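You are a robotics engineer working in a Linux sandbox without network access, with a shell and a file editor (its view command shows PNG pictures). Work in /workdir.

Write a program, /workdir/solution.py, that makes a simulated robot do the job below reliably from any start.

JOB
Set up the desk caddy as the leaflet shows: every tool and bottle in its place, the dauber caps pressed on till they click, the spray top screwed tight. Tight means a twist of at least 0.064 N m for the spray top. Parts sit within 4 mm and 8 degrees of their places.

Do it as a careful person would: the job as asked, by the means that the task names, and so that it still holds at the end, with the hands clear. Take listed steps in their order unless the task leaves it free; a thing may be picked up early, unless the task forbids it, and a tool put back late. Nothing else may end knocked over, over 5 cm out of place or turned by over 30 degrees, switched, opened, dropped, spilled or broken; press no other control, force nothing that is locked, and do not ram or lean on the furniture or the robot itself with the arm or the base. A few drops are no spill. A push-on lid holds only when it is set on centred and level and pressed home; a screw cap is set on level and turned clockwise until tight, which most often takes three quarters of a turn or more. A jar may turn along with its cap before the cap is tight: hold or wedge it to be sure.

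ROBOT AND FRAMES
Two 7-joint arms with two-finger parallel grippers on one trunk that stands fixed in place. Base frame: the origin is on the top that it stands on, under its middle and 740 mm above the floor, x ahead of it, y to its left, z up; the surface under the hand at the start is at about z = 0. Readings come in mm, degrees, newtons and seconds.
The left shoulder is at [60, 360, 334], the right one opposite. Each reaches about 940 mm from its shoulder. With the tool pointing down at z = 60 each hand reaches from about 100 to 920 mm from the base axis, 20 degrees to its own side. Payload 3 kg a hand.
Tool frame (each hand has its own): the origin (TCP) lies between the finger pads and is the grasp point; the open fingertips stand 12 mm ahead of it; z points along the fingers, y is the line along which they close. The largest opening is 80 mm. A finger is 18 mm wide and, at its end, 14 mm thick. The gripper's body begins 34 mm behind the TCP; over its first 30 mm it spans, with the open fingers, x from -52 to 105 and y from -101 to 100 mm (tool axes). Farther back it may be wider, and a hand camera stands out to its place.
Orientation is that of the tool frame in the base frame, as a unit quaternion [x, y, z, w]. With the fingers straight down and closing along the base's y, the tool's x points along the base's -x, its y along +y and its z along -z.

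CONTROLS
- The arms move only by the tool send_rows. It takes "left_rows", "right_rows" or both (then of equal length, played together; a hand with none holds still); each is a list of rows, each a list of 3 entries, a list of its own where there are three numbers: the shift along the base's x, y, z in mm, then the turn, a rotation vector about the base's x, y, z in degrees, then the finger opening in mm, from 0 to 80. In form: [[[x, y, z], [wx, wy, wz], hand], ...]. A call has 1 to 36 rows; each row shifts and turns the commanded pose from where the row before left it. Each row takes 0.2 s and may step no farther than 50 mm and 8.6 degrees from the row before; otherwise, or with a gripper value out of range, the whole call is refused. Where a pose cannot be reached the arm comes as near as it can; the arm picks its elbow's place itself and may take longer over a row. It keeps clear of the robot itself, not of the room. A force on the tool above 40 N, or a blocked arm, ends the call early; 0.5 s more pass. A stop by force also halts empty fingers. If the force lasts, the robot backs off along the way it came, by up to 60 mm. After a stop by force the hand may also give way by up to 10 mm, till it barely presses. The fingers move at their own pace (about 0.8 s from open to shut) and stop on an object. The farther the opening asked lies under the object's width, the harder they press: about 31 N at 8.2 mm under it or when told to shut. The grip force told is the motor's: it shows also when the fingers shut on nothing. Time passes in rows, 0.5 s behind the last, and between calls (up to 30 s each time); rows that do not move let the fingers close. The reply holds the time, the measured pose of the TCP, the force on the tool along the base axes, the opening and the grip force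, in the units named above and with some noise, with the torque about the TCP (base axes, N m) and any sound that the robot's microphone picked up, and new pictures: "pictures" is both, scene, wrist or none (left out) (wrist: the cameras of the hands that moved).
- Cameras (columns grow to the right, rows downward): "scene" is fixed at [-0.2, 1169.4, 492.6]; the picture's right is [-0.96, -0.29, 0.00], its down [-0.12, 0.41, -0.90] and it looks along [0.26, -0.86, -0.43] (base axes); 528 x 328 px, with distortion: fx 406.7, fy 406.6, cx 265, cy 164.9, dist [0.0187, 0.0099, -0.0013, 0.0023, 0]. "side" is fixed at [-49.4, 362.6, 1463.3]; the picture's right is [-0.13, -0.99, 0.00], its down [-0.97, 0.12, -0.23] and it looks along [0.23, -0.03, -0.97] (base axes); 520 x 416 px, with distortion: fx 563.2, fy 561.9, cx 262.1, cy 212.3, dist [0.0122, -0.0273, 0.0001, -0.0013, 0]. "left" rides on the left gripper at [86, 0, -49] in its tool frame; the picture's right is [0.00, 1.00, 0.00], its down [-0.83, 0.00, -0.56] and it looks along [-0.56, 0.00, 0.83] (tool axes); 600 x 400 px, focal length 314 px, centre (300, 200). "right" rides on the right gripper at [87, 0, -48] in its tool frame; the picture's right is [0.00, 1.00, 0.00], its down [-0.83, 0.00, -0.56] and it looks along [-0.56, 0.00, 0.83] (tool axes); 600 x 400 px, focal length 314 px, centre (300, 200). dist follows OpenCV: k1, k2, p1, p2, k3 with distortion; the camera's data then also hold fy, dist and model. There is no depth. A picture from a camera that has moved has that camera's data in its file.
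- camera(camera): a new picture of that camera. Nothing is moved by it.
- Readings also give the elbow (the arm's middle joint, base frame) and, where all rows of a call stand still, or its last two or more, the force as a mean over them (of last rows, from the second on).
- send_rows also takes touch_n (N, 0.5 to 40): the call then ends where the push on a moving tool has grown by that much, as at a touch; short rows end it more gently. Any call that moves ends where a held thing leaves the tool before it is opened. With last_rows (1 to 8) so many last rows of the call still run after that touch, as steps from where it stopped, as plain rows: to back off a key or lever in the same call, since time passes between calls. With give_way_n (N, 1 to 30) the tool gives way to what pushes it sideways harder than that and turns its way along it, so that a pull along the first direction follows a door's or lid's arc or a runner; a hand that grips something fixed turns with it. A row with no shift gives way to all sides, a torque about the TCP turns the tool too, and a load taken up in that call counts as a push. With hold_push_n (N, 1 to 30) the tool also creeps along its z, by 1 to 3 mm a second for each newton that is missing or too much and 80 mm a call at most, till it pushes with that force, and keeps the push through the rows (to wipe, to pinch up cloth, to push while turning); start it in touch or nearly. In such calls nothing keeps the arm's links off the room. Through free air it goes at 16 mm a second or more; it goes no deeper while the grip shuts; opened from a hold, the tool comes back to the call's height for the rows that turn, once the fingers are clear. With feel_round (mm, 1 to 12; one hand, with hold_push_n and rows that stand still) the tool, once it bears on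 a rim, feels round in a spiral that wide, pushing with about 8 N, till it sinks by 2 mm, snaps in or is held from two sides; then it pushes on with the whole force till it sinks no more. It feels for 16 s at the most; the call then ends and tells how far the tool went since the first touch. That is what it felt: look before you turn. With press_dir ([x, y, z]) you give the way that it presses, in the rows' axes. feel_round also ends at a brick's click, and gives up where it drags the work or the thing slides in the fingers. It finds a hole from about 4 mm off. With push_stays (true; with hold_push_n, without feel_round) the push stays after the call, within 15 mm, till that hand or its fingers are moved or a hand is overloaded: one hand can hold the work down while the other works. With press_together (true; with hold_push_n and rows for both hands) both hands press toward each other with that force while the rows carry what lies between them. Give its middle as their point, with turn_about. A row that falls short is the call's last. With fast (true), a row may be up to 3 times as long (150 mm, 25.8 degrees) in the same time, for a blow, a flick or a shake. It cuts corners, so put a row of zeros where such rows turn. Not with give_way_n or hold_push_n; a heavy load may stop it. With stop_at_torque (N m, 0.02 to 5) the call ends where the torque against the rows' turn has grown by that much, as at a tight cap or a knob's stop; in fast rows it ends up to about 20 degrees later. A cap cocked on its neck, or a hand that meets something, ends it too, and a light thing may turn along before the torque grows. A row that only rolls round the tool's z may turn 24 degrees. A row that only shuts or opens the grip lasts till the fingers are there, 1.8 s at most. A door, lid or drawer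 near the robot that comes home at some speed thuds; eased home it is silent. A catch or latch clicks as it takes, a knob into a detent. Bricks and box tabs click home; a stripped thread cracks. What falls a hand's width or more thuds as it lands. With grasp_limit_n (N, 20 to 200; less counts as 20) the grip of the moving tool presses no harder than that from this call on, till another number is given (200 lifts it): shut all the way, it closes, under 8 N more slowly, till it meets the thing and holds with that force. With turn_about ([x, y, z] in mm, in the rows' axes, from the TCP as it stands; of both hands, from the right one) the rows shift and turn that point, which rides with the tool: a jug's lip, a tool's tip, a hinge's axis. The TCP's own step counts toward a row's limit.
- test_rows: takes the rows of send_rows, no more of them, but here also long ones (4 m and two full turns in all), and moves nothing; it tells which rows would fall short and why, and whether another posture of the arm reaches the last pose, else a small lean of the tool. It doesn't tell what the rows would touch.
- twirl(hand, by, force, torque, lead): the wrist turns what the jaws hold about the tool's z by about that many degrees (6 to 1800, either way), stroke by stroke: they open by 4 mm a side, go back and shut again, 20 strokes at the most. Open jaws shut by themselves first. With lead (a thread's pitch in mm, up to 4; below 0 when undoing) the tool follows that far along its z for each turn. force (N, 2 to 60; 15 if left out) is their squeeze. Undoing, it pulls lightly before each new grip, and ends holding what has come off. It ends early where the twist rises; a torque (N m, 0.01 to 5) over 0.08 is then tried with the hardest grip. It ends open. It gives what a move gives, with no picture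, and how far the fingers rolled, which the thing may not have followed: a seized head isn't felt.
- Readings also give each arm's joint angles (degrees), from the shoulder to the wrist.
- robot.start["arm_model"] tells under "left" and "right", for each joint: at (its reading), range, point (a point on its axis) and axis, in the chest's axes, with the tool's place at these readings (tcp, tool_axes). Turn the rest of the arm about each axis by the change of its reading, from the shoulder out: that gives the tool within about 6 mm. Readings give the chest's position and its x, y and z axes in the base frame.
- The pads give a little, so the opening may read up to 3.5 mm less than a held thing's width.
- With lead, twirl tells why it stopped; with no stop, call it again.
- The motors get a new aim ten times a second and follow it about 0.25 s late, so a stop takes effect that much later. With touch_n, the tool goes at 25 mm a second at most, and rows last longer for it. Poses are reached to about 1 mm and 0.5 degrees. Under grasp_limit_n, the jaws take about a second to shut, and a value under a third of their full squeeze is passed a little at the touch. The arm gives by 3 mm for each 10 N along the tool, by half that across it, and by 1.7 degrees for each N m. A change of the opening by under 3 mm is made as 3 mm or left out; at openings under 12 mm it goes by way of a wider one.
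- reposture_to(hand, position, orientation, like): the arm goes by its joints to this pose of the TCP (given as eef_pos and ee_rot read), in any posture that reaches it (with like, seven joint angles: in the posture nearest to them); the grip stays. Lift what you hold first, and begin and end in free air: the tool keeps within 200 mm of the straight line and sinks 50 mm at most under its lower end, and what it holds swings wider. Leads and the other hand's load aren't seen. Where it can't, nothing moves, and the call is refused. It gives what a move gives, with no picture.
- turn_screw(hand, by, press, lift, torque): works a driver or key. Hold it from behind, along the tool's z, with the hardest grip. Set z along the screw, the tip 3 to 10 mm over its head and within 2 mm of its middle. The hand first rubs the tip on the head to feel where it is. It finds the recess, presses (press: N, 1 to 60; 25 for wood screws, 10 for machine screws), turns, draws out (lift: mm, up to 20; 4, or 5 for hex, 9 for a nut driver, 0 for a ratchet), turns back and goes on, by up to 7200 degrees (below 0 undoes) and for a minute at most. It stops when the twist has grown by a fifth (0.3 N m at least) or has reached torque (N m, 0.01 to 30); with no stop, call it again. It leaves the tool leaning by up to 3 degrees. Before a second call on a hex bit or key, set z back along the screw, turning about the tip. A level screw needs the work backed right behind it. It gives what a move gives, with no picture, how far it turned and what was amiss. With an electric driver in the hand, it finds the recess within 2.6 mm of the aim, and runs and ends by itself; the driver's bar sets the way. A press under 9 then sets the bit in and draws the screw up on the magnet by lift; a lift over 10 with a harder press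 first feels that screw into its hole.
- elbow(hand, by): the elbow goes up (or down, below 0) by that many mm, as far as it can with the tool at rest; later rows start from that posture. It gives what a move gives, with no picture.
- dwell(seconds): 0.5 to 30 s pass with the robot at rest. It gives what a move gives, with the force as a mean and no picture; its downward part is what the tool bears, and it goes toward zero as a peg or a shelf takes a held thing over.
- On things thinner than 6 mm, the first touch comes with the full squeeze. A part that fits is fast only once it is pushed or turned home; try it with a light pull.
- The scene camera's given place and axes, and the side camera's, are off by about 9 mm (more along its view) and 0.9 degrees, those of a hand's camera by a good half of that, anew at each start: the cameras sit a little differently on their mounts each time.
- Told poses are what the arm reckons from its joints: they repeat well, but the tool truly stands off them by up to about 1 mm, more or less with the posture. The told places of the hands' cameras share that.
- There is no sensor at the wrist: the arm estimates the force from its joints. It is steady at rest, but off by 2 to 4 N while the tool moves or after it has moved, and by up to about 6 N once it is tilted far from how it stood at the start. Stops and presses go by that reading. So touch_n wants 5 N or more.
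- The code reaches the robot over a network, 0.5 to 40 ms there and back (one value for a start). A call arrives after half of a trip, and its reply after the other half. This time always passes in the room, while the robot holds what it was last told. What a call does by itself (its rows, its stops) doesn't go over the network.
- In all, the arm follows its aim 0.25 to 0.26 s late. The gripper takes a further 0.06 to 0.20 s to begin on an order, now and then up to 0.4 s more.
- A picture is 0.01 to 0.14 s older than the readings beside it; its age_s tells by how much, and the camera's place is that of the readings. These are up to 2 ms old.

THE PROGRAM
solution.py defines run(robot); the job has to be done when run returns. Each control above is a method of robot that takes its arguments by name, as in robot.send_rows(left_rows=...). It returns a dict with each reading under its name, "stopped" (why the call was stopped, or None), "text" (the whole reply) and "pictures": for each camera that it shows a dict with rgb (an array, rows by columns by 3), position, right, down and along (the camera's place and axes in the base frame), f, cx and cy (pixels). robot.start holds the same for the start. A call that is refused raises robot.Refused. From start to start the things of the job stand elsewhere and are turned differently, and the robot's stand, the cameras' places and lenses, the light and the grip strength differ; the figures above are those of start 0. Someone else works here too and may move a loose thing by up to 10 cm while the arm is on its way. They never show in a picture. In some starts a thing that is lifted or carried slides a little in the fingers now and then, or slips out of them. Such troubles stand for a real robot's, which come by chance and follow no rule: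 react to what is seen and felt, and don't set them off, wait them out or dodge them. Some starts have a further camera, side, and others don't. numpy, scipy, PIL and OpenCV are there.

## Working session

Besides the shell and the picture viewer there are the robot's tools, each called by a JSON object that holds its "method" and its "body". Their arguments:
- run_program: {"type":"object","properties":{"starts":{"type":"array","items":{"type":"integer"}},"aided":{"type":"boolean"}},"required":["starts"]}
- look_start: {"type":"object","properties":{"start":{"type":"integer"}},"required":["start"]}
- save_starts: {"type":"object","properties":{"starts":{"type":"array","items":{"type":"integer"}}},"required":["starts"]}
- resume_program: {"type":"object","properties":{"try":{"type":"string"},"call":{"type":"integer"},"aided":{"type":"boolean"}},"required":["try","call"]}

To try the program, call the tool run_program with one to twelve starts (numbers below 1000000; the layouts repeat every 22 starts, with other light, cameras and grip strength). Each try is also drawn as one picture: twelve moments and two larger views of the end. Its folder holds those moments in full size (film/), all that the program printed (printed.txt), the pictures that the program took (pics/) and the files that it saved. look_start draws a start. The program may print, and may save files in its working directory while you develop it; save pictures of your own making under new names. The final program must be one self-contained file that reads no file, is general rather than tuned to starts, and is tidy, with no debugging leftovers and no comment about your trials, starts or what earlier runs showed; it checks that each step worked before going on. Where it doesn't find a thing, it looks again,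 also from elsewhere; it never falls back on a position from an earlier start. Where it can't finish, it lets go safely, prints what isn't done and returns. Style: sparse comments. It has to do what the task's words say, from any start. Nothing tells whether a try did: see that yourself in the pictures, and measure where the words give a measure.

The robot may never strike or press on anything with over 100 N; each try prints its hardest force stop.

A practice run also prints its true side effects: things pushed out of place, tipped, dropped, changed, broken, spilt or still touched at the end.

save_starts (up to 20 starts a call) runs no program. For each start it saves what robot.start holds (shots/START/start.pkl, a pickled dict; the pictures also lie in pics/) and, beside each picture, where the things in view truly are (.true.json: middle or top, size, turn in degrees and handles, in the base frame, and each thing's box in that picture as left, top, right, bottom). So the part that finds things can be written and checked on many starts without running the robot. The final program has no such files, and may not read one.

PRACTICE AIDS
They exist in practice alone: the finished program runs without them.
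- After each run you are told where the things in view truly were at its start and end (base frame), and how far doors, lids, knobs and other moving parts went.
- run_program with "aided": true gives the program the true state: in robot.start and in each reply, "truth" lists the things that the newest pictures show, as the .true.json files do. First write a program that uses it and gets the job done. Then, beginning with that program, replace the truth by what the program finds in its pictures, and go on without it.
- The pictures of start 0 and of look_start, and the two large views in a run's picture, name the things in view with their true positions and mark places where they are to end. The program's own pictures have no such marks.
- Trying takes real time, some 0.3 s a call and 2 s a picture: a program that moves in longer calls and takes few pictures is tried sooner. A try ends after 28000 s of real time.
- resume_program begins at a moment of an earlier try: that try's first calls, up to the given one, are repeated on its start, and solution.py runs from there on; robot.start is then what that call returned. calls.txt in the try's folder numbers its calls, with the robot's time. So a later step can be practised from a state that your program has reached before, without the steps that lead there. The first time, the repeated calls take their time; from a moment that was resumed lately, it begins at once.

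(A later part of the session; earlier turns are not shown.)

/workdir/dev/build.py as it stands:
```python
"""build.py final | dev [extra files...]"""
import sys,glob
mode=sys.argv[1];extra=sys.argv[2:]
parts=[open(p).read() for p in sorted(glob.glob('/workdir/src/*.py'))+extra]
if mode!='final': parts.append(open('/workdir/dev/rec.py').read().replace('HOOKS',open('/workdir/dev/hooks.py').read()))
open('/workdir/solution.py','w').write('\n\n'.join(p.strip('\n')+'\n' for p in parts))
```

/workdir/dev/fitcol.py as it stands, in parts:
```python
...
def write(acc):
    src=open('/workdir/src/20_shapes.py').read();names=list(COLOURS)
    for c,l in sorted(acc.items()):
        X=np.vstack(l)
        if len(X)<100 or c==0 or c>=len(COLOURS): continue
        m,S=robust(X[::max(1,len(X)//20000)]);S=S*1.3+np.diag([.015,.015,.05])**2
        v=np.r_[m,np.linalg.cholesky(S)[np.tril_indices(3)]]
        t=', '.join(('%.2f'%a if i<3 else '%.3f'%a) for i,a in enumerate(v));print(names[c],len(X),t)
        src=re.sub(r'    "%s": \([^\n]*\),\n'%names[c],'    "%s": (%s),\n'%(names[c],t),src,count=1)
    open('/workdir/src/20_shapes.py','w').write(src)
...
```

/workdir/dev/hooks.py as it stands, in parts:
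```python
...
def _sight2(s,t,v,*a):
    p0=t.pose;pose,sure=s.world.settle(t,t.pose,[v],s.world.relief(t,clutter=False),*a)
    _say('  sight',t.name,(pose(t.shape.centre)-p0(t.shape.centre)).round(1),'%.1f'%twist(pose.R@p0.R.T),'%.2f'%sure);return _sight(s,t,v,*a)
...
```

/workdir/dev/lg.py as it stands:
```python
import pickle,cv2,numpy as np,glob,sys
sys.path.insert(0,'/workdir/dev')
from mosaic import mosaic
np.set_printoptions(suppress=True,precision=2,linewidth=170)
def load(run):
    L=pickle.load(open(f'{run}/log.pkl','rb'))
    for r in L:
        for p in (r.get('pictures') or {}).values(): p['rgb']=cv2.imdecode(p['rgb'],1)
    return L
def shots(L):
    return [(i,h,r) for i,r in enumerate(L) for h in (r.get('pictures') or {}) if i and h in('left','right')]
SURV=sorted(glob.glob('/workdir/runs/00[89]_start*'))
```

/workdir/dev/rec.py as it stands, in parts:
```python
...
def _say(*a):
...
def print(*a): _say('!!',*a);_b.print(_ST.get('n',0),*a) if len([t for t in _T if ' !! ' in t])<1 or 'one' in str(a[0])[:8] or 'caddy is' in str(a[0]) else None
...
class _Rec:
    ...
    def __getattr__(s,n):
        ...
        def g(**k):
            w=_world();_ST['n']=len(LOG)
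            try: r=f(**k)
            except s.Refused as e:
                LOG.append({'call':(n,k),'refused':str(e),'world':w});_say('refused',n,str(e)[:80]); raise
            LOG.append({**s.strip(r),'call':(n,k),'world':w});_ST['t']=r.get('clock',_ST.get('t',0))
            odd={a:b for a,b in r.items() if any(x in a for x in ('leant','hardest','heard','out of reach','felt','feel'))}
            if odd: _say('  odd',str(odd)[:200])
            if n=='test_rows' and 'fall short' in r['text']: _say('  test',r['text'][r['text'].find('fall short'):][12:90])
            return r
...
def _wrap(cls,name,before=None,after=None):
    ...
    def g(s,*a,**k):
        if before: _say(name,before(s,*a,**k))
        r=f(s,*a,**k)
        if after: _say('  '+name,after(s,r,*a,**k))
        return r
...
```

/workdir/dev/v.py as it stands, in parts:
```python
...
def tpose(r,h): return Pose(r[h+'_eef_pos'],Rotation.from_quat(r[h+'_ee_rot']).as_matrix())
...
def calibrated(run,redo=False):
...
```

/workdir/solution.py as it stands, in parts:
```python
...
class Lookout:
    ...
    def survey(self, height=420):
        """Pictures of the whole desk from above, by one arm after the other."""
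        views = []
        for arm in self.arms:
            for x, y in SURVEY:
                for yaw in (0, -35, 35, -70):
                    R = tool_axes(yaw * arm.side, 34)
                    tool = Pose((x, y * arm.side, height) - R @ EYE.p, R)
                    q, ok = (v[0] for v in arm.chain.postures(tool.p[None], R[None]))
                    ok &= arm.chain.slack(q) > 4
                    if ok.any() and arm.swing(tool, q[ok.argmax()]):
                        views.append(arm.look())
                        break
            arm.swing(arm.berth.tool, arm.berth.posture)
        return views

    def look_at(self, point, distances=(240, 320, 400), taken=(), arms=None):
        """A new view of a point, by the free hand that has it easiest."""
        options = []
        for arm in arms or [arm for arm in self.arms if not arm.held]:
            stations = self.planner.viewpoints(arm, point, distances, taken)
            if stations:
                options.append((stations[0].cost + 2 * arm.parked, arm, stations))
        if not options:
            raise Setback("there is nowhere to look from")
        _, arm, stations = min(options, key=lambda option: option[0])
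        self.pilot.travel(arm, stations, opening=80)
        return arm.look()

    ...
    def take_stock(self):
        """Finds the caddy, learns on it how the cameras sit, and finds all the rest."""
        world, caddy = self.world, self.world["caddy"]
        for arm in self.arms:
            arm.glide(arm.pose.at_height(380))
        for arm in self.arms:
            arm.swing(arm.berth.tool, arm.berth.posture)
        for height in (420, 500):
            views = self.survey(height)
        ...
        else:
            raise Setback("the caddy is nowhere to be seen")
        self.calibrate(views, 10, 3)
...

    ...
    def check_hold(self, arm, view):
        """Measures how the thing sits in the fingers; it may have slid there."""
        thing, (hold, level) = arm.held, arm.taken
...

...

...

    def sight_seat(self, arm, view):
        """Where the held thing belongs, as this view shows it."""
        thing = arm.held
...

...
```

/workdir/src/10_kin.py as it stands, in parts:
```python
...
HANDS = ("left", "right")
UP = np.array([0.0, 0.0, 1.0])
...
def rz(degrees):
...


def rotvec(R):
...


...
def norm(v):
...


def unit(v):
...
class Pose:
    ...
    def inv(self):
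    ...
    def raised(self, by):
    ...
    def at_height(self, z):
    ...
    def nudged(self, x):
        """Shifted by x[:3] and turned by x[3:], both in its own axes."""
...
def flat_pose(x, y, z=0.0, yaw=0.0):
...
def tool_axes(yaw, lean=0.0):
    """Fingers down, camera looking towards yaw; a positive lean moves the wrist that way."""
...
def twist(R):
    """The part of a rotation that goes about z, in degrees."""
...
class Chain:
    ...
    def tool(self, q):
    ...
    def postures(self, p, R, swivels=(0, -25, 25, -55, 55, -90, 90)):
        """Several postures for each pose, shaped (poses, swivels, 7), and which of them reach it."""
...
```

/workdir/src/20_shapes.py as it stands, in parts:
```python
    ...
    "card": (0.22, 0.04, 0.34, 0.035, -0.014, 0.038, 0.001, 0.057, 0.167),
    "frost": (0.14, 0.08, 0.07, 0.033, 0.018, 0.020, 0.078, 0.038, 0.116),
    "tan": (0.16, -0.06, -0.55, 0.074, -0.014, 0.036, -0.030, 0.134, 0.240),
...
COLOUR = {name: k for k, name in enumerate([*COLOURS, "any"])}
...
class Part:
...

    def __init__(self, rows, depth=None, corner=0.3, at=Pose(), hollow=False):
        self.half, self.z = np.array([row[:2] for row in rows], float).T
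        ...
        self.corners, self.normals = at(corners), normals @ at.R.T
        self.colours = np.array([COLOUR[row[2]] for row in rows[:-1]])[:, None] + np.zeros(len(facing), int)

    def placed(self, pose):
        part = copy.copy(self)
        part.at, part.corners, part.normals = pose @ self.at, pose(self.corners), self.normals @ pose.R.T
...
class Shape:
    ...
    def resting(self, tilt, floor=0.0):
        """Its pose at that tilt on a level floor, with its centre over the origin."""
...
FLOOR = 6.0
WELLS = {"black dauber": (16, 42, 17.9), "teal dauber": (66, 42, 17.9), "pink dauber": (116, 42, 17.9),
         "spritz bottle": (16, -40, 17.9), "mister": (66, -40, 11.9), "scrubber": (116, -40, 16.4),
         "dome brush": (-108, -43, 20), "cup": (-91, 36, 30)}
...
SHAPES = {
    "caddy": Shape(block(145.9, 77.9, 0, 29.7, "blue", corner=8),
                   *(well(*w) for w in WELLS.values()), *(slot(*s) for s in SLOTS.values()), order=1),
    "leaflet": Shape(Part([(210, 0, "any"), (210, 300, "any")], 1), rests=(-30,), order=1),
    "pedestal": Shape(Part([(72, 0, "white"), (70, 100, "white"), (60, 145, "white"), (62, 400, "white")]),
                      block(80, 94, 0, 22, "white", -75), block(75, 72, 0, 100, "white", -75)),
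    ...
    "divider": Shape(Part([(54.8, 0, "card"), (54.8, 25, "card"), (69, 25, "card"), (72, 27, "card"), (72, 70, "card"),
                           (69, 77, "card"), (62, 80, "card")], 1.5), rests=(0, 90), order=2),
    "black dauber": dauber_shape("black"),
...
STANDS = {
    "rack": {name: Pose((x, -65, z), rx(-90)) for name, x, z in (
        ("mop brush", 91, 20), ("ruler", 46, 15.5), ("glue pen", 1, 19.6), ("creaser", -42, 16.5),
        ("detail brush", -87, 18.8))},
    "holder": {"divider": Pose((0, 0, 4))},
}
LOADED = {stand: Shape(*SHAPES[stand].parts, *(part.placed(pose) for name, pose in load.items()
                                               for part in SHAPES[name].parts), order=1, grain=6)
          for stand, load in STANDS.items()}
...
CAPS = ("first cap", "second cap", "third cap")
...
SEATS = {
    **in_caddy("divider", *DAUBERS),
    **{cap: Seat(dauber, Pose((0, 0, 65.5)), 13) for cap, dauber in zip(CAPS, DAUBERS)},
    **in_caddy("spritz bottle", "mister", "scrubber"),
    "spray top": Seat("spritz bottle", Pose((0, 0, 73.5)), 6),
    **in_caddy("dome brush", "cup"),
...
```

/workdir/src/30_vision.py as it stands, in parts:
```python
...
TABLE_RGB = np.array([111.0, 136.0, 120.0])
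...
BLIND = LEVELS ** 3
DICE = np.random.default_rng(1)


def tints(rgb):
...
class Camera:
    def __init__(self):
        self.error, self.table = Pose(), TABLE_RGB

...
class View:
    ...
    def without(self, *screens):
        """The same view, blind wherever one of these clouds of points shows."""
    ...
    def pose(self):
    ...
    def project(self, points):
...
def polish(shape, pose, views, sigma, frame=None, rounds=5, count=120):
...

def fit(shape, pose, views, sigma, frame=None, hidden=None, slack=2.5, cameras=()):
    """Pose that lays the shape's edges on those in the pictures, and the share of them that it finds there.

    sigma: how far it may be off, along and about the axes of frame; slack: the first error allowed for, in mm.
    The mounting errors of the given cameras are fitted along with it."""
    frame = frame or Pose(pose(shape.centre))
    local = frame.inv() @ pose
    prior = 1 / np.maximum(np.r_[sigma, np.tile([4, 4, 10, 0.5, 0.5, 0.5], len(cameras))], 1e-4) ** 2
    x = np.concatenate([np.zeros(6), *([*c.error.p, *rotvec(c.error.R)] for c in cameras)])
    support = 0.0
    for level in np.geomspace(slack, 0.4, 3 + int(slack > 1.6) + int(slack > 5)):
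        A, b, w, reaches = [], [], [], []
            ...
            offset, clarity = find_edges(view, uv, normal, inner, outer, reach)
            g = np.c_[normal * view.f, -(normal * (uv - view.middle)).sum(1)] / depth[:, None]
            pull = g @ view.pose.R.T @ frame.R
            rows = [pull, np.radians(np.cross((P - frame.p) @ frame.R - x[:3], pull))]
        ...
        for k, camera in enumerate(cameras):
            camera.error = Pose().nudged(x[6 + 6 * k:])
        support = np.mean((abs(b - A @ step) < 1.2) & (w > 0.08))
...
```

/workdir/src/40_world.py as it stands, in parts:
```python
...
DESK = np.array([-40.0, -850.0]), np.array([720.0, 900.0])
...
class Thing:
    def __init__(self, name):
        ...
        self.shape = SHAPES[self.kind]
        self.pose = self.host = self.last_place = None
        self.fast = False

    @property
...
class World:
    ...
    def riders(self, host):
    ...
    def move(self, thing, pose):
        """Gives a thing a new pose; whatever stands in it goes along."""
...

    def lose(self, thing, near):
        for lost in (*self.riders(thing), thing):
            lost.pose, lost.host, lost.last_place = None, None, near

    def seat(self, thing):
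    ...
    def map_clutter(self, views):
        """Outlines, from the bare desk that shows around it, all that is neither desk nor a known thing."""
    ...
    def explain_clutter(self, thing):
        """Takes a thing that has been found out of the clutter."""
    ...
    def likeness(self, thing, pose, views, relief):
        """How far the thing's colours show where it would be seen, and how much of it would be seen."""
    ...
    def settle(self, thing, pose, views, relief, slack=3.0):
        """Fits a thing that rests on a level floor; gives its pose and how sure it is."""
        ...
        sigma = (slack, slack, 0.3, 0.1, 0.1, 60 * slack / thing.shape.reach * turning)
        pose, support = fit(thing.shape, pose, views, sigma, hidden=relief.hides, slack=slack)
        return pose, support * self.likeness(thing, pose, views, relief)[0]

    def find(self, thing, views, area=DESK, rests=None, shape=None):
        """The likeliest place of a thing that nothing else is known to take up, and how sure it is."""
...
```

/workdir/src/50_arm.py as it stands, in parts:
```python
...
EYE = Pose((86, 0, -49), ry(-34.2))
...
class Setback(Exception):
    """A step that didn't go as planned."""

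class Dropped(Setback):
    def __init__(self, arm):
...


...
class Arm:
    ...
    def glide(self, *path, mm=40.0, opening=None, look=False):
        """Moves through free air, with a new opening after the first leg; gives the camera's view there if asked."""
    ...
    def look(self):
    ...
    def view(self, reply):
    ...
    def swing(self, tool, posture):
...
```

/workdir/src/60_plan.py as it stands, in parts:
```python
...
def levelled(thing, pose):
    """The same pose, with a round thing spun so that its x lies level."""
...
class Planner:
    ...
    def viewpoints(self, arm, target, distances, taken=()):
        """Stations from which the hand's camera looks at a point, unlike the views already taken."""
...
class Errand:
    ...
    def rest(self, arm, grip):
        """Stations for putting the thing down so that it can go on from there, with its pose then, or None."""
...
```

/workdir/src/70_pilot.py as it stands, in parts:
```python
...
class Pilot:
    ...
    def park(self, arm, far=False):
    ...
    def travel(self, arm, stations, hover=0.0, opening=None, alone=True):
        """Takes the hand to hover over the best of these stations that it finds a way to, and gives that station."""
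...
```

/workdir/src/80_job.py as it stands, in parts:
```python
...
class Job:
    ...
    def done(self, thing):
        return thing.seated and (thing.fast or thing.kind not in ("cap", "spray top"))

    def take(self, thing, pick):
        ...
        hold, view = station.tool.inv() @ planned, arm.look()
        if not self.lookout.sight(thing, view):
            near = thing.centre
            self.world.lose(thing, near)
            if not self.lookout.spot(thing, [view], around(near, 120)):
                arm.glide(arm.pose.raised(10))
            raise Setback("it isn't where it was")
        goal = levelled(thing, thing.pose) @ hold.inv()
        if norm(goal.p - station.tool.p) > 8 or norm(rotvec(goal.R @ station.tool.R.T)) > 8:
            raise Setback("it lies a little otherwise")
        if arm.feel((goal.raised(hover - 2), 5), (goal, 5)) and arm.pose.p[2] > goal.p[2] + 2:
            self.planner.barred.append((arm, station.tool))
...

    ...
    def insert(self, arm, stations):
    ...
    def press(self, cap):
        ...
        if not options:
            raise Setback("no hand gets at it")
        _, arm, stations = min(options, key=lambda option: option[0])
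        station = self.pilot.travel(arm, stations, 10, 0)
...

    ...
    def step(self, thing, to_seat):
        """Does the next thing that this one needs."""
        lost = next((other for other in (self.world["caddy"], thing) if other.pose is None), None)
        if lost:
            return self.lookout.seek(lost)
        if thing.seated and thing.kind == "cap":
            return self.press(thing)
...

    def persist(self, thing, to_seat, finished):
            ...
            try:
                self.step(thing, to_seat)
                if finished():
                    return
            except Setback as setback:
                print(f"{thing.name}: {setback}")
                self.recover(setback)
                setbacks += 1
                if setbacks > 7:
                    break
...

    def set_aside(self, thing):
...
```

View /workdir/view/a.png

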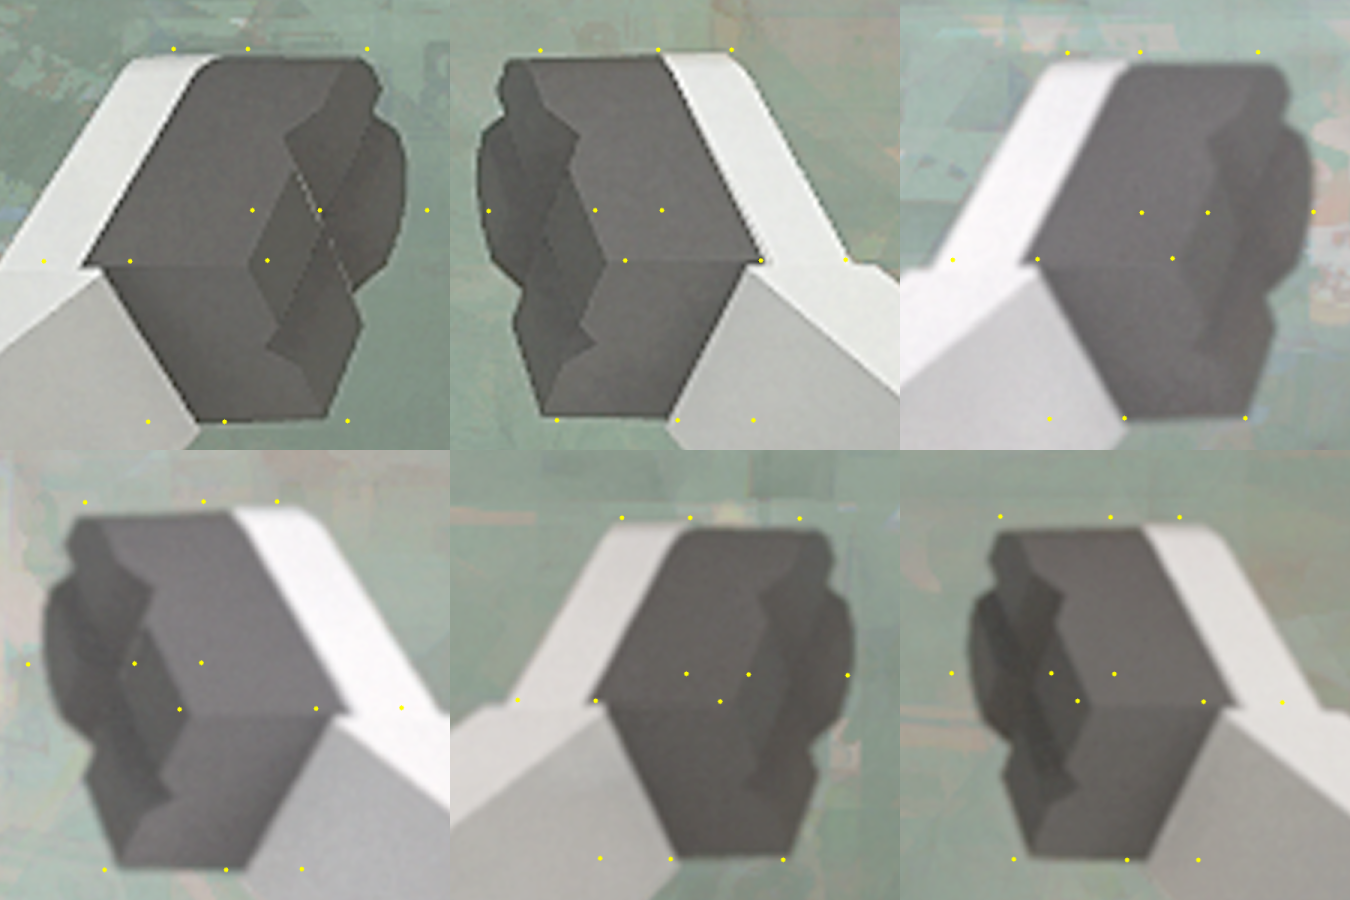

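```bash
cd /workdir && python - <<'EOF'
import re
p='src/30_vision.py';s=open(p).read()
s=s.replace('''def fit(shape, pose, views, sigma, frame=None, hidden=None, slack=2.5, cameras=()):
    """Pose that lays the shape's edges on those in the pictures, and the share of them that it finds there.

    sigma: how far it may be off, along and about the axes of frame; slack: the first error allowed for, in mm.
    The mounting errors of the given cameras are fitted along with it."""
    frame = frame or Pose(pose(shape.centre))
    local = frame.inv() @ pose
    prior = 1 / np.maximum(np.r_[sigma, np.tile([4, 4, 10, 0.5, 0.5, 0.5], len(cameras))], 1e-4) ** 2
    x = np.concatenate([np.zeros(6), *([*c.error.p, *rotvec(c.error.R)] for c in cameras)])
    support = 0.0
''','''def image_pull(view, uv, depth, normal):
    """How many pixels points move along their image normals for each mm along the camera's axes."""
    return np.c_[normal * view.f, -(normal * (uv - view.middle)).sum(1)] / depth[:, None]


def place_by_fingers(view):
    """Finds the camera's place on the hand from where the open fingers' dark pads meet their light shells."""
    grey, s = view.rgb.mean(2).astype(np.float32), np.arange(-14, 14.1, 0.25)
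    for _ in range(3):
        A, b = [], []
        for ends, side in product(PAD_EDGES, (-1, 1)):
            uv, depth = view.project(view.tool(np.linspace(*ends * (1, side, 1), 15)))
            normal = unit(uv[-1] - uv[0])[::-1] * (-1, 1)
            normal *= np.sign(normal[0]) * side
            at = (uv[:, None] + s[:, None] * normal).astype(np.float32)
            profile = cv2.remap(grey, at[..., 0], at[..., 1], cv2.INTER_LINEAR).mean(0)
            slope = ndimage.gaussian_filter1d(profile, 4, order=1)
            weight = np.maximum(slope - 0.7 * slope.max(), 0)
            A.append(image_pull(view, uv, depth, np.tile(normal, (len(uv), 1))).mean(0))
            b.append(weight @ s / weight.sum())
        view.camera.error = view.camera.error @ Pose(-np.linalg.lstsq(A, b, rcond=None)[0])
    view.camera.doubt = (0.02, 0.02, 0.02, 0.5, 0.5, 0.5)


def fit(shape, pose, views, sigma, frame=None, hidden=None, slack=2.5, cameras=()):
    """Pose that lays the shape's edges on those in the pictures, and the share of them that it finds there.

    sigma: how far it may be off, along and about the axes of frame; slack: the first error allowed for, in mm.
    The mounting errors of the given cameras are fitted along with it."""
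    frame = frame or Pose(pose(shape.centre))
    local, errors = frame.inv() @ pose, [camera.error for camera in cameras]
    prior = 1 / np.maximum(np.concatenate([sigma, *(camera.doubt for camera in cameras)]), 1e-4) ** 2
    x, support = np.zeros(len(prior)), 0.0
''')
s=s.replace("g = np.c_[normal * view.f, -(normal * (uv - view.middle)).sum(1)] / depth[:, None]\n            pull","g = image_pull(view, uv, depth, normal)\n            pull")
s=s.replace("camera.error = Pose().nudged(x[6 + 6 * k:])","camera.error = errors[k].nudged(x[6 + 6 * k:])")
s=s.replace("self.error, self.table = Pose(), TABLE_RGB","self.error, self.doubt, self.table = Pose(), (4, 4, 10, 0.5, 0.5, 0.5), TABLE_RGB")
s=s.replace("DICE = np.random.default_rng(1)\n","DICE = np.random.default_rng(1)\nPAD_EDGES = np.array([[(9, 49.0, -3), (9, 49.0, 7)], [(7, 48.3, -5), (-6, 48.3, -5)]])\n")
open(p,'w').write(s)
EOF
cat > dev/t_fing.py <<'EOF'
import sys; sys.path.insert(0,'/workdir/dev')
from v import *
D=[];data=[]
for run in SURV:
    L,V,cams,p=calibrated(run)
    for v in V: v.tool=tpose(v.r,v.h)
    e0={h:cams[h].error for h in HANDS};s=SHAPES['caddy']
    for it in range(3):
        for h in HANDS:
            E=[];e=cams[h].error
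            for v in [v for v in V if v.h==h and v.r[h+'_width']>79][:6]:
                cams[h].error=e;place_by_fingers(v);E.append(cams[h].error.p)
            cams[h].error=Pose(np.mean(E,0),e.R)
        p,sup=fit(s,p,V,(10,10,0,0,0,5),slack=2.5,cameras=list(cams.values()))
    t=L[0]['truth'][0]
    for h in HANDS:
        d=np.r_[cams[h].error.p-e0[h].p,rotvec(cams[h].error.R@e0[h].R.T)];D.append(d)
    print(run[-3:],np.array(D[-2:]).round(1).ravel(),np.std(E,0),(p.p-t['centre'])[:2].round(1),'%.2f'%sup)
print(np.mean(D,0),np.std(D,0))
EOF
OMP_NUM_THREADS=1 python dev/t_fing.py
```

```text
t46 [ 1.5  0.4  0.8  0.1 -0.2 -0.   1.1 -0.1  0.6 -0.  -0.1 -0. ] [0.09 0.22 0.13] [-0.2 -0.8] 0.91
t44 [-0.8  0.3  0.7  0.1  0.1  0.  -0.2  0.8  0.8  0.1  0.1 -0. ] [0.14 0.17 0.14] [-0.2  1.4] 0.89
t45 [-1.2  0.6  0.5  0.1  0.1 -0.  -1.1  0.3  0.8  0.1  0.1 -0. ] [0.25 0.25 0.13] [-0.2  0.8] 0.92
t48 [-0.   0.8  0.6  0.1 -0.  -0.   0.2  0.5  0.4  0.1 -0.   0. ] [0.13 0.11 0.11] [-0.6 -0.2] 0.89
t50 [ 0.3 -1.   1.1 -0.1 -0.1  0.   0.3 -0.4  1.5 -0.   0.  -0. ] [0.13 0.18 0.17] [ 0.1 -0.1] 0.93
t52 [ 1.2  0.4  1.5  0.1 -0.2  0.   1.2 -0.3  1.2 -0.  -0.1 -0.1] [0.07 0.14 0.1 ] [ 0.1 -0.7] 0.86
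t54 [ 1.5  0.1  0.8 -0.1 -0.2 -0.   0.7  1.4  0.8  0.1 -0.  -0. ] [0.23 0.15 0.12] [-1.4 -1.2] 0.95
t56 [-0.6  0.   0.6  0.   0.1  0.  -1.1  0.5  0.8  0.1  0.2  0. ] [0.22 0.16 0.15] [-0.2  0.9] 0.94
t57 [-0.5 -1.3  1.9 -0.3  0.  -0.1 -1.9 -0.5  0.9 -0.1  0.3  0. ] [0.15 0.1  0.15] [1.2 0.7] 0.82
t60 [ 0.2 -0.6  1.3  0.  -0.   0.   0.1  1.2  0.7  0.2  0.1 -0. ] [0.22 0.12 0.21] [-0.4  0.9] 0.94
 ** On entry to DLASCL parameter number  4 had an illegal value
 ** On entry to DLASCL parameter number  4 had an illegal value/workdir/src/30_vision.py:257: RuntimeWarning: invalid value encountered in scalar divide
  b.append(weight @ s / weight.sum())
Traceback (most recent call last):
  File "/workdir/dev/t_fing.py", line 12, in <module>
    cams[h].error=e;place_by_fingers(v);E.append(cams[h].error.p)
                    ~~~~~~~~~~~~~~~~^^^
  File "/workdir/src/30_vision.py", line 258, in place_by_fingers
    view.camera.error = view.camera.error @ Pose(-np.linalg.lstsq(A, b, rcond=None)[0])
                                                  ~~~~~~~~~~~~~~~^^^^^^^^^^^^^^^^^^
numpy.linalg.LinAlgError: SVD did not converge in Linear Least Squares
```

```bash
cd /workdir && python - <<'EOF'
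p='src/30_vision.py';s=open(p).read()
s=s.replace('''def place_by_fingers(view):
    """Finds the camera's place on the hand from where the open fingers' dark pads meet their light shells."""
    grey, s = view.rgb.mean(2).astype(np.float32), np.arange(-14, 14.1, 0.25)
''','''def place_by_fingers(views):
    """Finds a camera's place on the hand from where the open fingers' dark pads meet their light shells."""
    grey = np.median([view.rgb.mean(2) for view in views], 0).astype(np.float32)
    view, s = views[0], np.arange(-30, 30.1, 0.25)
''')
s=s.replace("b.append(weight @ s / weight.sum())","b.append(weight @ s / (weight.sum() + 1e-9))")
open(p,'w').write(s)
p='dev/t_fing.py';s=open(p).read()
s=s.replace('''            E=[];e=cams[h].error
            for v in [v for v in V if v.h==h and v.r[h+'_width']>79][:6]:
                cams[h].error=e;place_by_fingers(v);E.append(cams[h].error.p)
            cams[h].error=Pose(np.mean(E,0),e.R)
''','''            place_by_fingers([v for v in V if v.h==h and v.r[h+'_width']>79][:8])
''').replace("np.std(E,0),","")
s=s.replace("t=L[0]['truth'][0]","t=L[0]['truth'][0];pickle.dump({'caddy':(p.p,p.R),**{h:(cams[h].error.p,cams[h].error.R) for h in HANDS}},open(run+'/cal2.pkl','wb'))")
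open(p,'w').write(s)
EOF
OMP_NUM_THREADS=1 python dev/t_fing.py
```

```text
t46 [ 1.7  0.5  0.7  0.1 -0.3 -0.   1.1 -0.1  0.6 -0.  -0.1 -0. ] [-0.2 -0.9] 0.91
t44 [-0.6  0.3  0.8  0.1  0.1  0.  -0.2  0.7  0.8  0.1  0.1 -0. ] [-0.2  1.4] 0.89
t45 [-1.1  0.4  0.5  0.1  0.1 -0.  -1.4  0.2  1.   0.   0.2 -0. ] [-0.2  0.8] 0.92
t48 [-0.   0.9  0.6  0.2 -0.  -0.   0.3  0.5  0.4  0.1 -0.   0. ] [-0.6 -0.2] 0.89
t50 [ 0.4 -0.8  0.9 -0.1 -0.1  0.   0.3 -0.5  1.3 -0.   0.  -0. ] [ 0.1 -0.2] 0.94
t52 [ 1.6  0.2  1.5  0.  -0.3  0.   1.3 -0.3  1.1 -0.  -0.2 -0.1] [ 0.3 -0.7] 0.85
t54 [ 1.6  0.3  0.7 -0.  -0.2 -0.   0.7  1.4  0.9  0.1 -0.   0. ] [-1.3 -1.2] 0.95
t56 [-0.5  0.1  0.6  0.   0.1  0.  -0.7  0.7  0.5  0.1  0.1  0. ] [-0.3  0.9] 0.95
t57 [-0.7 -1.4  2.1 -0.3  0.  -0.1 -1.5 -0.6  0.7 -0.1  0.2  0. ] [1.2 0.6] 0.81
t60 [ 0.1 -0.8  1.5 -0.  -0.   0.  -0.1  1.3  1.   0.2  0.1 -0. ] [-0.4  0.9] 0.92
t63 [ 0.  -1.   1.  -0.1 -0.1 -0.   0.8 -0.6 -0.4 -0.1 -0.2 -0. ] [-0.1 -0.6] 0.94
t65 [-0.3 -0.4  0.4 -0.   0.   0.   0.8  0.5  0.7  0.1 -0.1 -0. ] [-0.3 -0.6] 0.95
[ 0.15  0.06  0.83  0.02 -0.02 -0.01] [0.9  0.7  0.47 0.11 0.13 0.03]
```

```bash
cd /workdir && python - <<'EOF'
p='src/30_vision.py';s=open(p).read()
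s=s.replace("[[(9, 49.0, -3), (9, 49.0, 7)], [(7, 48.3, -5), (-6, 48.3, -5)]]","[[(9, 49.3, -3), (9, 49.3, 7)], [(7, 48.6, -5), (-6, 48.6, -5)]]")
open(p,'w').write(s)

p='src/20_shapes.py';s=open(p).read()
s=s.replace("def __init__(self, rows, depth=None, corner=0.3, at=Pose(), hollow=False):","def __init__(self, rows, depth=None, corner=0.3, at=Pose(), hollow=False, rim=None):")
s=s.replace('''[:, None] + np.zeros(len(facing), int)
''','''[:, None] + np.zeros(len(facing), int)
        if rim:
            self.colours[abs(normals[..., 1]) < 0.9] = COLOUR[rim]
''')
s=s.replace('''(69, 77, "card"), (62, 80, "card")], 1.5), rests''','''(69, 77, "card"), (62, 80, "card")], 1.5, rim="ply"), rests''')
s=s.replace('''    "frost":''','''    "ply": (0.35, -0.18, 0.30, 0.049, -0.043, 0.049, 0.039, 0.100, 0.250),
    "frost":''')
open(p,'w').write(s)

p='src/40_world.py';s=open(p).read()
s=s.replace('''        self.pose = self.host = self.last_place = None
        self.fast = False
''','''        self.pose = self.host = self.last_place = None
        self.fast = self.doubted = False
''')
s=s.replace('''    def lose(self, thing, near):
        for lost in (*self.riders(thing), thing):
            lost.pose, lost.host, lost.last_place = None, None, near
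''','''    def lose(self, thing, near):
        for lost in (*self.riders(thing), thing):
            lost.pose, lost.host, lost.last_place, lost.doubted = None, None, near, False
''')
s=s.replace('''        pose, support = fit(thing.shape, pose, views, sigma, hidden=relief.hides, slack=slack)
        return pose, support * self.likeness(thing, pose, views, relief)[0]
''','''        fitted, support = fit(thing.shape, pose, views, sigma, hidden=relief.hides, slack=slack)
        R = rz(twist(fitted.R @ pose.R.T)) @ pose.R
        level = Pose(fitted(thing.shape.centre) - R @ thing.shape.centre, R).at_height(pose.p[2])
        return level, support * self.likeness(thing, fitted, views, relief)[0]
''')
open(p,'w').write(s)
EOF
cat > src/75_lookout.py <<'EOF'
# ---------------------------------------------------------------- looking

CERTAIN, SURE, LIKELY = 0.45, 0.38, 0.15
SURVEY = [(440, y) for y in (665, 475, 285, 95)] + [(200, y) for y in (95, 285, 475, 665)]


def around(point, by):
    return np.maximum(point[:2] - by, DESK[0]), np.minimum(point[:2] + by, DESK[1])


class Lookout:
    def __init__(self, pilot):
        self.pilot, self.planner = pilot, pilot.planner
        self.world, self.arms = self.planner.world, self.planner.arms

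    def survey(self, height=420):
        """Pictures of the whole desk from above, by one arm after the other."""
        views = []
        for arm in self.arms:
            for x, y in SURVEY:
                for yaw in (0, -35, 35, -70):
                    R = tool_axes(yaw * arm.side, 34)
                    tool = Pose((x, y * arm.side, height) - R @ EYE.p, R)
                    q, ok = (v[0] for v in arm.chain.postures(tool.p[None], R[None]))
                    ok &= arm.chain.slack(q) > 4
                    if ok.any() and arm.swing(tool, q[ok.argmax()]):
                        views.append(arm.look())
                        break
            arm.swing(arm.berth.tool, arm.berth.posture)
        return views

    def look_at(self, point, distances=(240, 320, 400), taken=(), arms=None):
        """A new view of a point, by the free hand that has it easiest."""
        options = []
        for arm in arms or [arm for arm in self.arms if not arm.held]:
            stations = self.planner.viewpoints(arm, point, distances, taken)
            if stations:
                options.append((stations[0].cost + 2 * arm.parked, arm, stations))
        if not options:
            raise Setback("there is nowhere to look from")
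        _, arm, stations = min(options, key=lambda option: option[0])
        self.pilot.travel(arm, stations, opening=80)
        return arm.look()

    def calibrate(self, views, *slacks):
        caddy, cameras = self.world["caddy"], [arm.camera for arm in self.arms]
        for slack in slacks:
            caddy.pose, _ = fit(caddy.shape, caddy.pose, views, (10, 10, 0, 0, 0, 5), slack=slack, cameras=cameras)
            for camera in cameras:
                place_by_fingers([view for view in views if view.camera is camera][:8])

    def take_stock(self):
        """Finds the caddy, learns on it how the cameras sit, and finds all the rest."""
        world, caddy = self.world, self.world["caddy"]
        for arm in self.arms:
            arm.glide(arm.pose.at_height(380))
        for arm in self.arms:
            arm.swing(arm.berth.tool, arm.berth.posture)
        for height in (420, 500):
            views = self.survey(height)
            caddy.pose, sure = world.find(caddy, views)
            if sure > 0.2:
                break
        else:
            raise Setback("the caddy is nowhere to be seen")
        self.calibrate(views, 10, 6, 3, 2)
        world.map_clutter(views)
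        self.find_leaflet(views)
        for arm in self.arms[::-1]:
            close = []
            for _ in range(2):
                with suppress(Setback):
                    close.append(self.look_at(caddy.pose(UP * 30), (240, 300, 380, 460), close, [arm]))
            views += close
            self.calibrate(views, 3, 1.5)
        self.find_all(views)

    def find_leaflet(self, views):
        leaflet, y = self.world["leaflet"], self.world["caddy"].pose.p[1]
        pose, sure = self.world.find(leaflet, views, ((400, y - 300), (800, y + 300)))
        if sure > 0.2:
            leaflet.pose, self.world.wall = pose, pose(leaflet.shape.corners)[:, 0].max()

    def find_all(self, views):
        world = self.world
        for name in (*STANDS, "cup", *WELLS, *CAPS, "spray top"):
            thing = world[name]
            if thing.pose is None:
                pose, sure = world.find(thing, views, shape=LOADED.get(name))
                thing.pose = pose if sure > SURE else None
                for rider, place in STANDS.get(name, {}).items() if thing.pose else ():
                    pose, sure = world.settle(world[rider], thing.pose @ place, views, world.relief(clutter=False), 2)
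                    if sure > LIKELY:
                        world[rider].pose, world[rider].host = pose, thing
        world.map_clutter(views)

    def sight(self, thing, views, enough=CERTAIN):
        """Tells whether the views show the thing about where it should be, and notes exactly where."""
        pose, sure = self.world.settle(thing, thing.pose, views, self.world.relief(thing, clutter=False))
        if sure > enough:
            self.world.move(thing, pose)
            thing.doubted = False
        return sure > enough

    def audit(self, view):
        """Notes what the view should show and doesn't."""
        world = self.world
        for thing in world.things.values():
            loose = thing.host is None and thing.pose is not None and all(arm.held is not thing for arm in self.arms)
            if loose and thing.name != "leaflet" and norm(thing.centre - view.pose.p) < 450:
                like, seen = world.likeness(thing, thing.pose, [view], world.relief(thing, clutter=False))
                thing.doubted |= bool(seen > 0.2 and like < LIKELY)

    def spot(self, thing, views, area):
        """Looks for a thing in the views: where it was, on its stand, or standing or lying anywhere in the area."""
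        world = self.world
        if thing.pose is not None:
            if self.sight(thing, views):
                return True
            stand = thing.host if thing.host and thing.host.name in STANDS else None
            if stand and self.spot(stand, views, area) and self.sight(thing, views, LIKELY):
                return True
        best, sure = None, SURE
        for floor, tilt in product((0, 30, 14, FLOOR) if thing.name in SEATS else (0,), thing.shape.rests):
            pose, surer = world.find(thing, views, area, [thing.shape.resting(tilt, floor)])
            if surer > sure:
                best, sure = pose, surer + 0.03
        if thing.pose is not None and self.sight(thing, views, LIKELY if best is None else sure - 0.1):
            return True
        if best is not None:
            world.place(thing, best)
        return best is not None

    def seek(self, thing):
        """Looks for a thing from several sides where it was last, then all over the desk."""
        views, near = [], thing.last_place if thing.pose is None else thing.centre
        for reach in (150, 200, 300) if near is not None else ():
            with suppress(Setback):
                views.append(self.look_at(near * (1, 1, 0), (180 + reach, 260 + reach), views))
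            if len(views) > 1 and self.spot(thing, views, around(near, reach + thing.shape.reach)):
                return
        for arm in self.arms:
            self.pilot.park(arm)
        if not self.spot(thing, self.survey(), DESK):
            self.world.lose(thing, near)
            raise Impasse(f"the {thing.name} is nowhere to be seen")

    def check_hold(self, arm, view):
        """Measures how the thing sits in the fingers; it may have slid there."""
        thing, (hold, level) = arm.held, arm.taken
        frame, relief = view.tool @ level, self.world.relief(thing, *self.world.riders(thing), clutter=False)

        def fitted(pose, sigma):
            pose, support = fit(thing.shape, pose, [view], sigma, frame, relief.hides, 2.0)
            return pose, support * self.world.likeness(thing, pose, [view], relief)[0]

        pose, sure = fitted(view.tool @ hold, (1.5, 1, 0.4, 0.3, 0.5, 0.3))
        slid, _ = polish(thing.shape, pose, [view], (10, 0.5, 10, 0.5, 8, 0.5), frame, rounds=7, count=200)
        slid, surer = fitted(slid, (3, 1, 3, 0.3, 3, 0.3))
        if surer > sure + 0.12:
            pose, sure, arm.taken = slid, surer, (view.tool.inv() @ slid, level)
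        if sure < 0.1 and arm.width < 2:
            raise Dropped(arm)
        arm.hold, thing.pose = view.tool.inv() @ pose, pose

    def sight_seat(self, arm, view):
        """Where the held thing belongs, as this view shows it."""
        world, thing, caddy = self.world, arm.held, self.world["caddy"]
        host, view = world[SEATS[thing.name].host], view.without(thing.pose(thing.shape.points[::5]))
        caddy.doubted = not self.sight(caddy, [view], LIKELY)
        hidden = world.relief(thing, caddy, clutter=False).hides
        pose = fit(caddy.shape, caddy.pose, [view], (2, 2, 1, 0.3, 0.3, 1), hidden=hidden, slack=1.5)[0]
        if host is not caddy:
            relief, sigma = world.relief(thing, host, clutter=False), (1, 1, 0.1, 0.05, 0.05, 3 * host.shape.order)
            pose = fit(host.shape, pose @ caddy.pose.inv() @ host.pose, [view], sigma, hidden=relief.hides, slack=2)[0]
            like, seen = world.likeness(host, pose, [view], relief)
            host.doubted = bool(seen > 0.05 and like < LIKELY)
        if caddy.doubted or host.doubted:
            raise Setback(f"the {host.name} doesn't look as it should")
        seat = pose @ SEATS[thing.name].place
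        return flat_pose(*seat.p, twist(seat.R))

    def inspect(self):
        """Looks the caddy over, and doubts what doesn't show in its seat."""
        world, views = self.world, []
        for _ in range(3):
            with suppress(Setback):
                views.append(self.look_at(world["caddy"].pose(UP * 40), (280, 340, 400), views))
        for thing in world.things.values():
            if thing.seated:
                like, seen = world.likeness(thing, thing.pose, views, world.relief(thing, clutter=False))
                thing.doubted = bool(seen > 0.1 and like < 2 * LIKELY)
EOF
python - <<'EOF'
p='/workdir/src/40_world.py';s=open(p).read()
s=s.replace('''    def lose(self, thing, near):''','''    def place(self, thing, pose):
        """Notes a thing that has turned up somewhere new."""
        if thing.name in SEATS or thing.pose is None:
            self.lose(thing, pose.p)
        else:
            self.move(thing, pose)
        thing.pose, thing.doubted, thing.fast = pose, False, False
        self.explain_clutter(thing)

    def lose(self, thing, near):''')
open(p,'w').write(s)
p='/workdir/src/50_arm.py';s=open(p).read()
s=s.replace('''class Dropped(Setback):''','''class Impasse(Setback):
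    """A step that won't go better if it is tried again."""


class Dropped(Setback):''')
open(p,'w').write(s)
p='/workdir/src/80_job.py';s=open(p).read()
s=s.replace('''        if not self.lookout.sight(thing, view):
            near = thing.centre
            self.world.lose(thing, near)
            if not self.lookout.spot(thing, [view], around(near, 120)):
                arm.glide(arm.pose.raised(10))
            raise Setback("it isn't where it was")
        goal = levelled(thing, thing.pose) @ hold.inv()
        if norm(goal.p - station.tool.p) > 8 or norm(rotvec(goal.R @ station.tool.R.T)) > 8:
            raise Setback("it lies a little otherwise")
''','''        found = self.lookout.spot(thing, [view], around(thing.centre, 120))
        goal = levelled(thing, thing.pose) @ hold.inv()
        self.lookout.audit(view)
        thing.doubted = not found or norm(goal.p - station.tool.p) > 12
        if thing.doubted or norm(goal.p - station.tool.p) > 6 or norm(rotvec(goal.R @ station.tool.R.T)) > 8:
            raise Setback("it isn't where it was")
''')
s=s.replace('''        self.lookout.sight(thing, view)

''','''        thing.doubted = not self.lookout.sight(thing, [view], LIKELY)

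''')
s=s.replace('''        lost = next((other for other in (self.world["caddy"], thing) if other.pose is None), None)
        if lost:
            return self.lookout.seek(lost)
''','''        needed = (self.world["caddy"], self.world[SEATS[thing.name].host], thing)
        for other in self.world.things.values():
            if other.doubted or (other.pose is None and other in needed):
                return self.lookout.seek(other)
''')
s=s.replace('''            raise Setback("no hand gets at it")
        return self.set_aside(blocker)''','''            raise Impasse("no hand gets at it")
        return self.set_aside(blocker)''')
s=s.replace("                if setbacks > 7:","                if setbacks > 7 or isinstance(setback, Impasse):")
s=s.replace('''        return thing.seated and (thing.fast''','''        return thing.seated and not thing.doubted and (thing.fast''')
s=s.replace('''            try:
                self.step(thing, to_seat)
                if finished():
                    return
''','''            if finished():
                return
            try:
                self.step(thing, to_seat)
''')
open(p,'w').write(s)
p='/workdir/dev/hooks.py';s=open(p).read()
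s=s.replace("s.world.settle(t,t.pose,[v],s.world.relief(t,clutter=False),*a)","s.world.settle(t,t.pose,v,s.world.relief(t,clutter=False))")
s+='''_wrap(Lookout,'audit',None,lambda s,r,v:[t.name for t in s.world.things.values() if t.doubted])
'''
open(p,'w').write(s)
p='/workdir/dev/rec.py';s=open(p).read()
s=s.replace("'out of reach','felt','feel'))}","'out of reach','felt','feel')) and 'every row' not in a}")
s=s.replace("        if after: _say('  '+name,after(s,r,*a,**k))","        if after and (txt:=after(s,r,*a,**k))!=[]: _say('  '+name,txt)")
open(p,'w').write(s)
EOF
sed -i "s/txt:=after(s,r,\*a,\*\*k))!=\[\]/txt:=str(after(s,r,*a,**k)))!='[]'/" dev/rec.py
cat dev/fake.py dev/t_plan.py dev/t_why.py; grep -n "set_aside\|!!" runs/029_start49/trace.txt | head
```

```text
from v import *
from hl import MODEL
class FakeRobot:
    class Refused(Exception): pass
    start={'arm_model':MODEL,'chest position':[0,0,334.]}
def setq(arm,q):
    p,R=arm.chain.tool(q[None]);arm.readings.update({arm.name+'_eef_pos':p[0],arm.name+'_ee_rot':Rotation.from_matrix(R[0]).as_quat(),arm.name+'_joint angles':q,arm.name+'_width':80})
def layout(k):
    """world for layout k: from a survey if there is one, else from the truth of a saved start"""
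    rd={};arms=[Arm(h,FakeRobot,rd) for h in HANDS]
    for a in arms: setq(a,a.berth.posture)
    W=World([a.chain.shoulder for a in arms]);W.clutter[:]=0
    run=[r for r in SURV if int(r[-2:])%22==k]
    if run:
        for n,a in pickle.load(open(run[0]+'/found2.pkl','rb')).items(): W[n].pose=Pose(*a)
        W.clutter=np.kron(pickle.load(open(run[0]+'/clutter.pkl','rb')),np.ones((5,5),np.float32));W.clutter[:180]=0
    else:
        import json
        T={}
        for s in (k,k+22):
            for f in glob.glob(f'/workdir/shots/{s}/**/*.true.json',recursive=True):
                d=json.load(open(f));d=d['things'] if isinstance(d,dict) else d
                T.update(truth_poses({'truth':[{**t,'centre':t.get('centre',t.get('middle'))} for t in d if 'yaw' in t]}))
        for n,q in T.items(): W['first cap' if n=='cap' else n].pose=q
        n=[n for n in STANDS['rack'] if n in T][0];W['rack'].pose=(T[n]@STANDS['rack'][n].inv()).at_height(0)
        for n,o in STANDS['rack'].items(): W[n].pose=W['rack'].pose@o
        if 'divider' in T: W['holder'].pose=T['divider'].at_height(0)
        W['leaflet'].pose=Pose((548,T['caddy'].p[1]+10,0),rz(-90)@rx(-30))
    W.wall=W['leaflet'].pose(W['leaflet'].shape.corners)[:,0].max()
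    return W,arms,Planner(W,arms)
def seat_of(W,n): return W.seat(W[n])
ORDER=tuple(SEATS)
def gd(g): 
    a=-g.pose.R[:,2];return 's%.0f b%.0f y%.0f'%(g.pose.p[2],np.degrees(np.arccos(a[2]))*(-1 if g.pose.R[2,0]<0 else 1),heading(g.pose.R[:,1])-90)
import sys; sys.path.insert(0,'/workdir/dev')
from fake import *
for k in ([int(a) for a in sys.argv[1].split(',')] if sys.argv[1]!='all' else range(22)):
    W,arms,P=layout(k);out=[];t0=time.time()
    for n in ORDER:
        th=W[n];seat=seat_of(W,n)
        if th.pose is not None:
            E=Errand(P,th,seat);c,arm,g,st=E.pick()
            if arm is None: out.append(f'{n}:NONE[{E.within_reach()},{len(E.takers(arms[0]))},{len(E.takers(arms[1]))}]')
            elif c>9:
                d=E.seating_cost(arm,g);way='d' if abs(g.cost+.7+st[0].cost+d-c)<.01 else 'rest' if abs(g.cost+.7+st[0].cost+E.resting_cost(g)-c)<.01 else 'pass'
                out.append(f'{n[:5]}:{arm.name[0]} {way} {c:.0f}'+(f' ({gd(g)} p{st[0].cost:.0f} d{d:.0f})' if len(sys.argv)>2 else ''))
        th.pose=seat
    print(k,W['caddy'].pose.p[:2].round(),'%.0fs'%(time.time()-t0),' | '.join(out),flush=True)
import sys; sys.path.insert(0,'/workdir/dev')
from fake import *
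for a in sys.argv[1:]:
    k,name=a.split(':');W,arms,P=layout(int(k))
    for n in ORDER:
        if n.startswith(name): break
        W[n].pose=seat_of(W,n)
    th=W[n];E=Errand(P,th,seat_of(W,n),depth_of(n));pose=levelled(th,th.pose);print('==',k,n,th.centre.round(),'seat',E.seat.p.round())
    def nm(g):
        a=g.pose.R[:,2];back=-g.pose.p[:2]@a[:2]/max(a[:2]@a[:2],1e-9) if abs(a[2])<.99 else 0
        return gd(g).replace(' ','')+('k%.0f'%back if back>1 else '')
    for arm in arms:
        pk=sorted([(s[0].cost+g.cost,nm(g)) for g in E.grips for s in [P.stations_for(arm,th,pose,g,E.relief,40,True)] if s])
        se=[(c,nm(g)) for c,g in E.takers(arm)]
        print(arm.name,'pick',len(pk),' '.join('%s:%.0f'%(b,a) for a,b in pk[:6]));print(arm.name,'seat',len(se),' '.join('%s:%.0f'%(b,a) for a,b in se[:6]))
40:65 t127 set_aside spray top
41:65 t127 !! spray top: no hand gets at it
42:65 t127 !! spray top: no hand gets at it
43:65 t127 !! spray top: no hand gets at it
44:65 t127 !! spray top: no hand gets at it
45:65 t127 !! spray top: no hand gets at it
46:65 t127 !! spray top: no hand gets at it
47:65 t127 !! spray top: no hand gets at it
48:65 t127 !! spray top: no hand gets at it
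65:78 t172 !! divider: it isn't where it was
```

```bash
cd /workdir && python dev/build.py dev && python -c "import ast;ast.parse(open('solution.py').read())"
```

```text
(no output)
```

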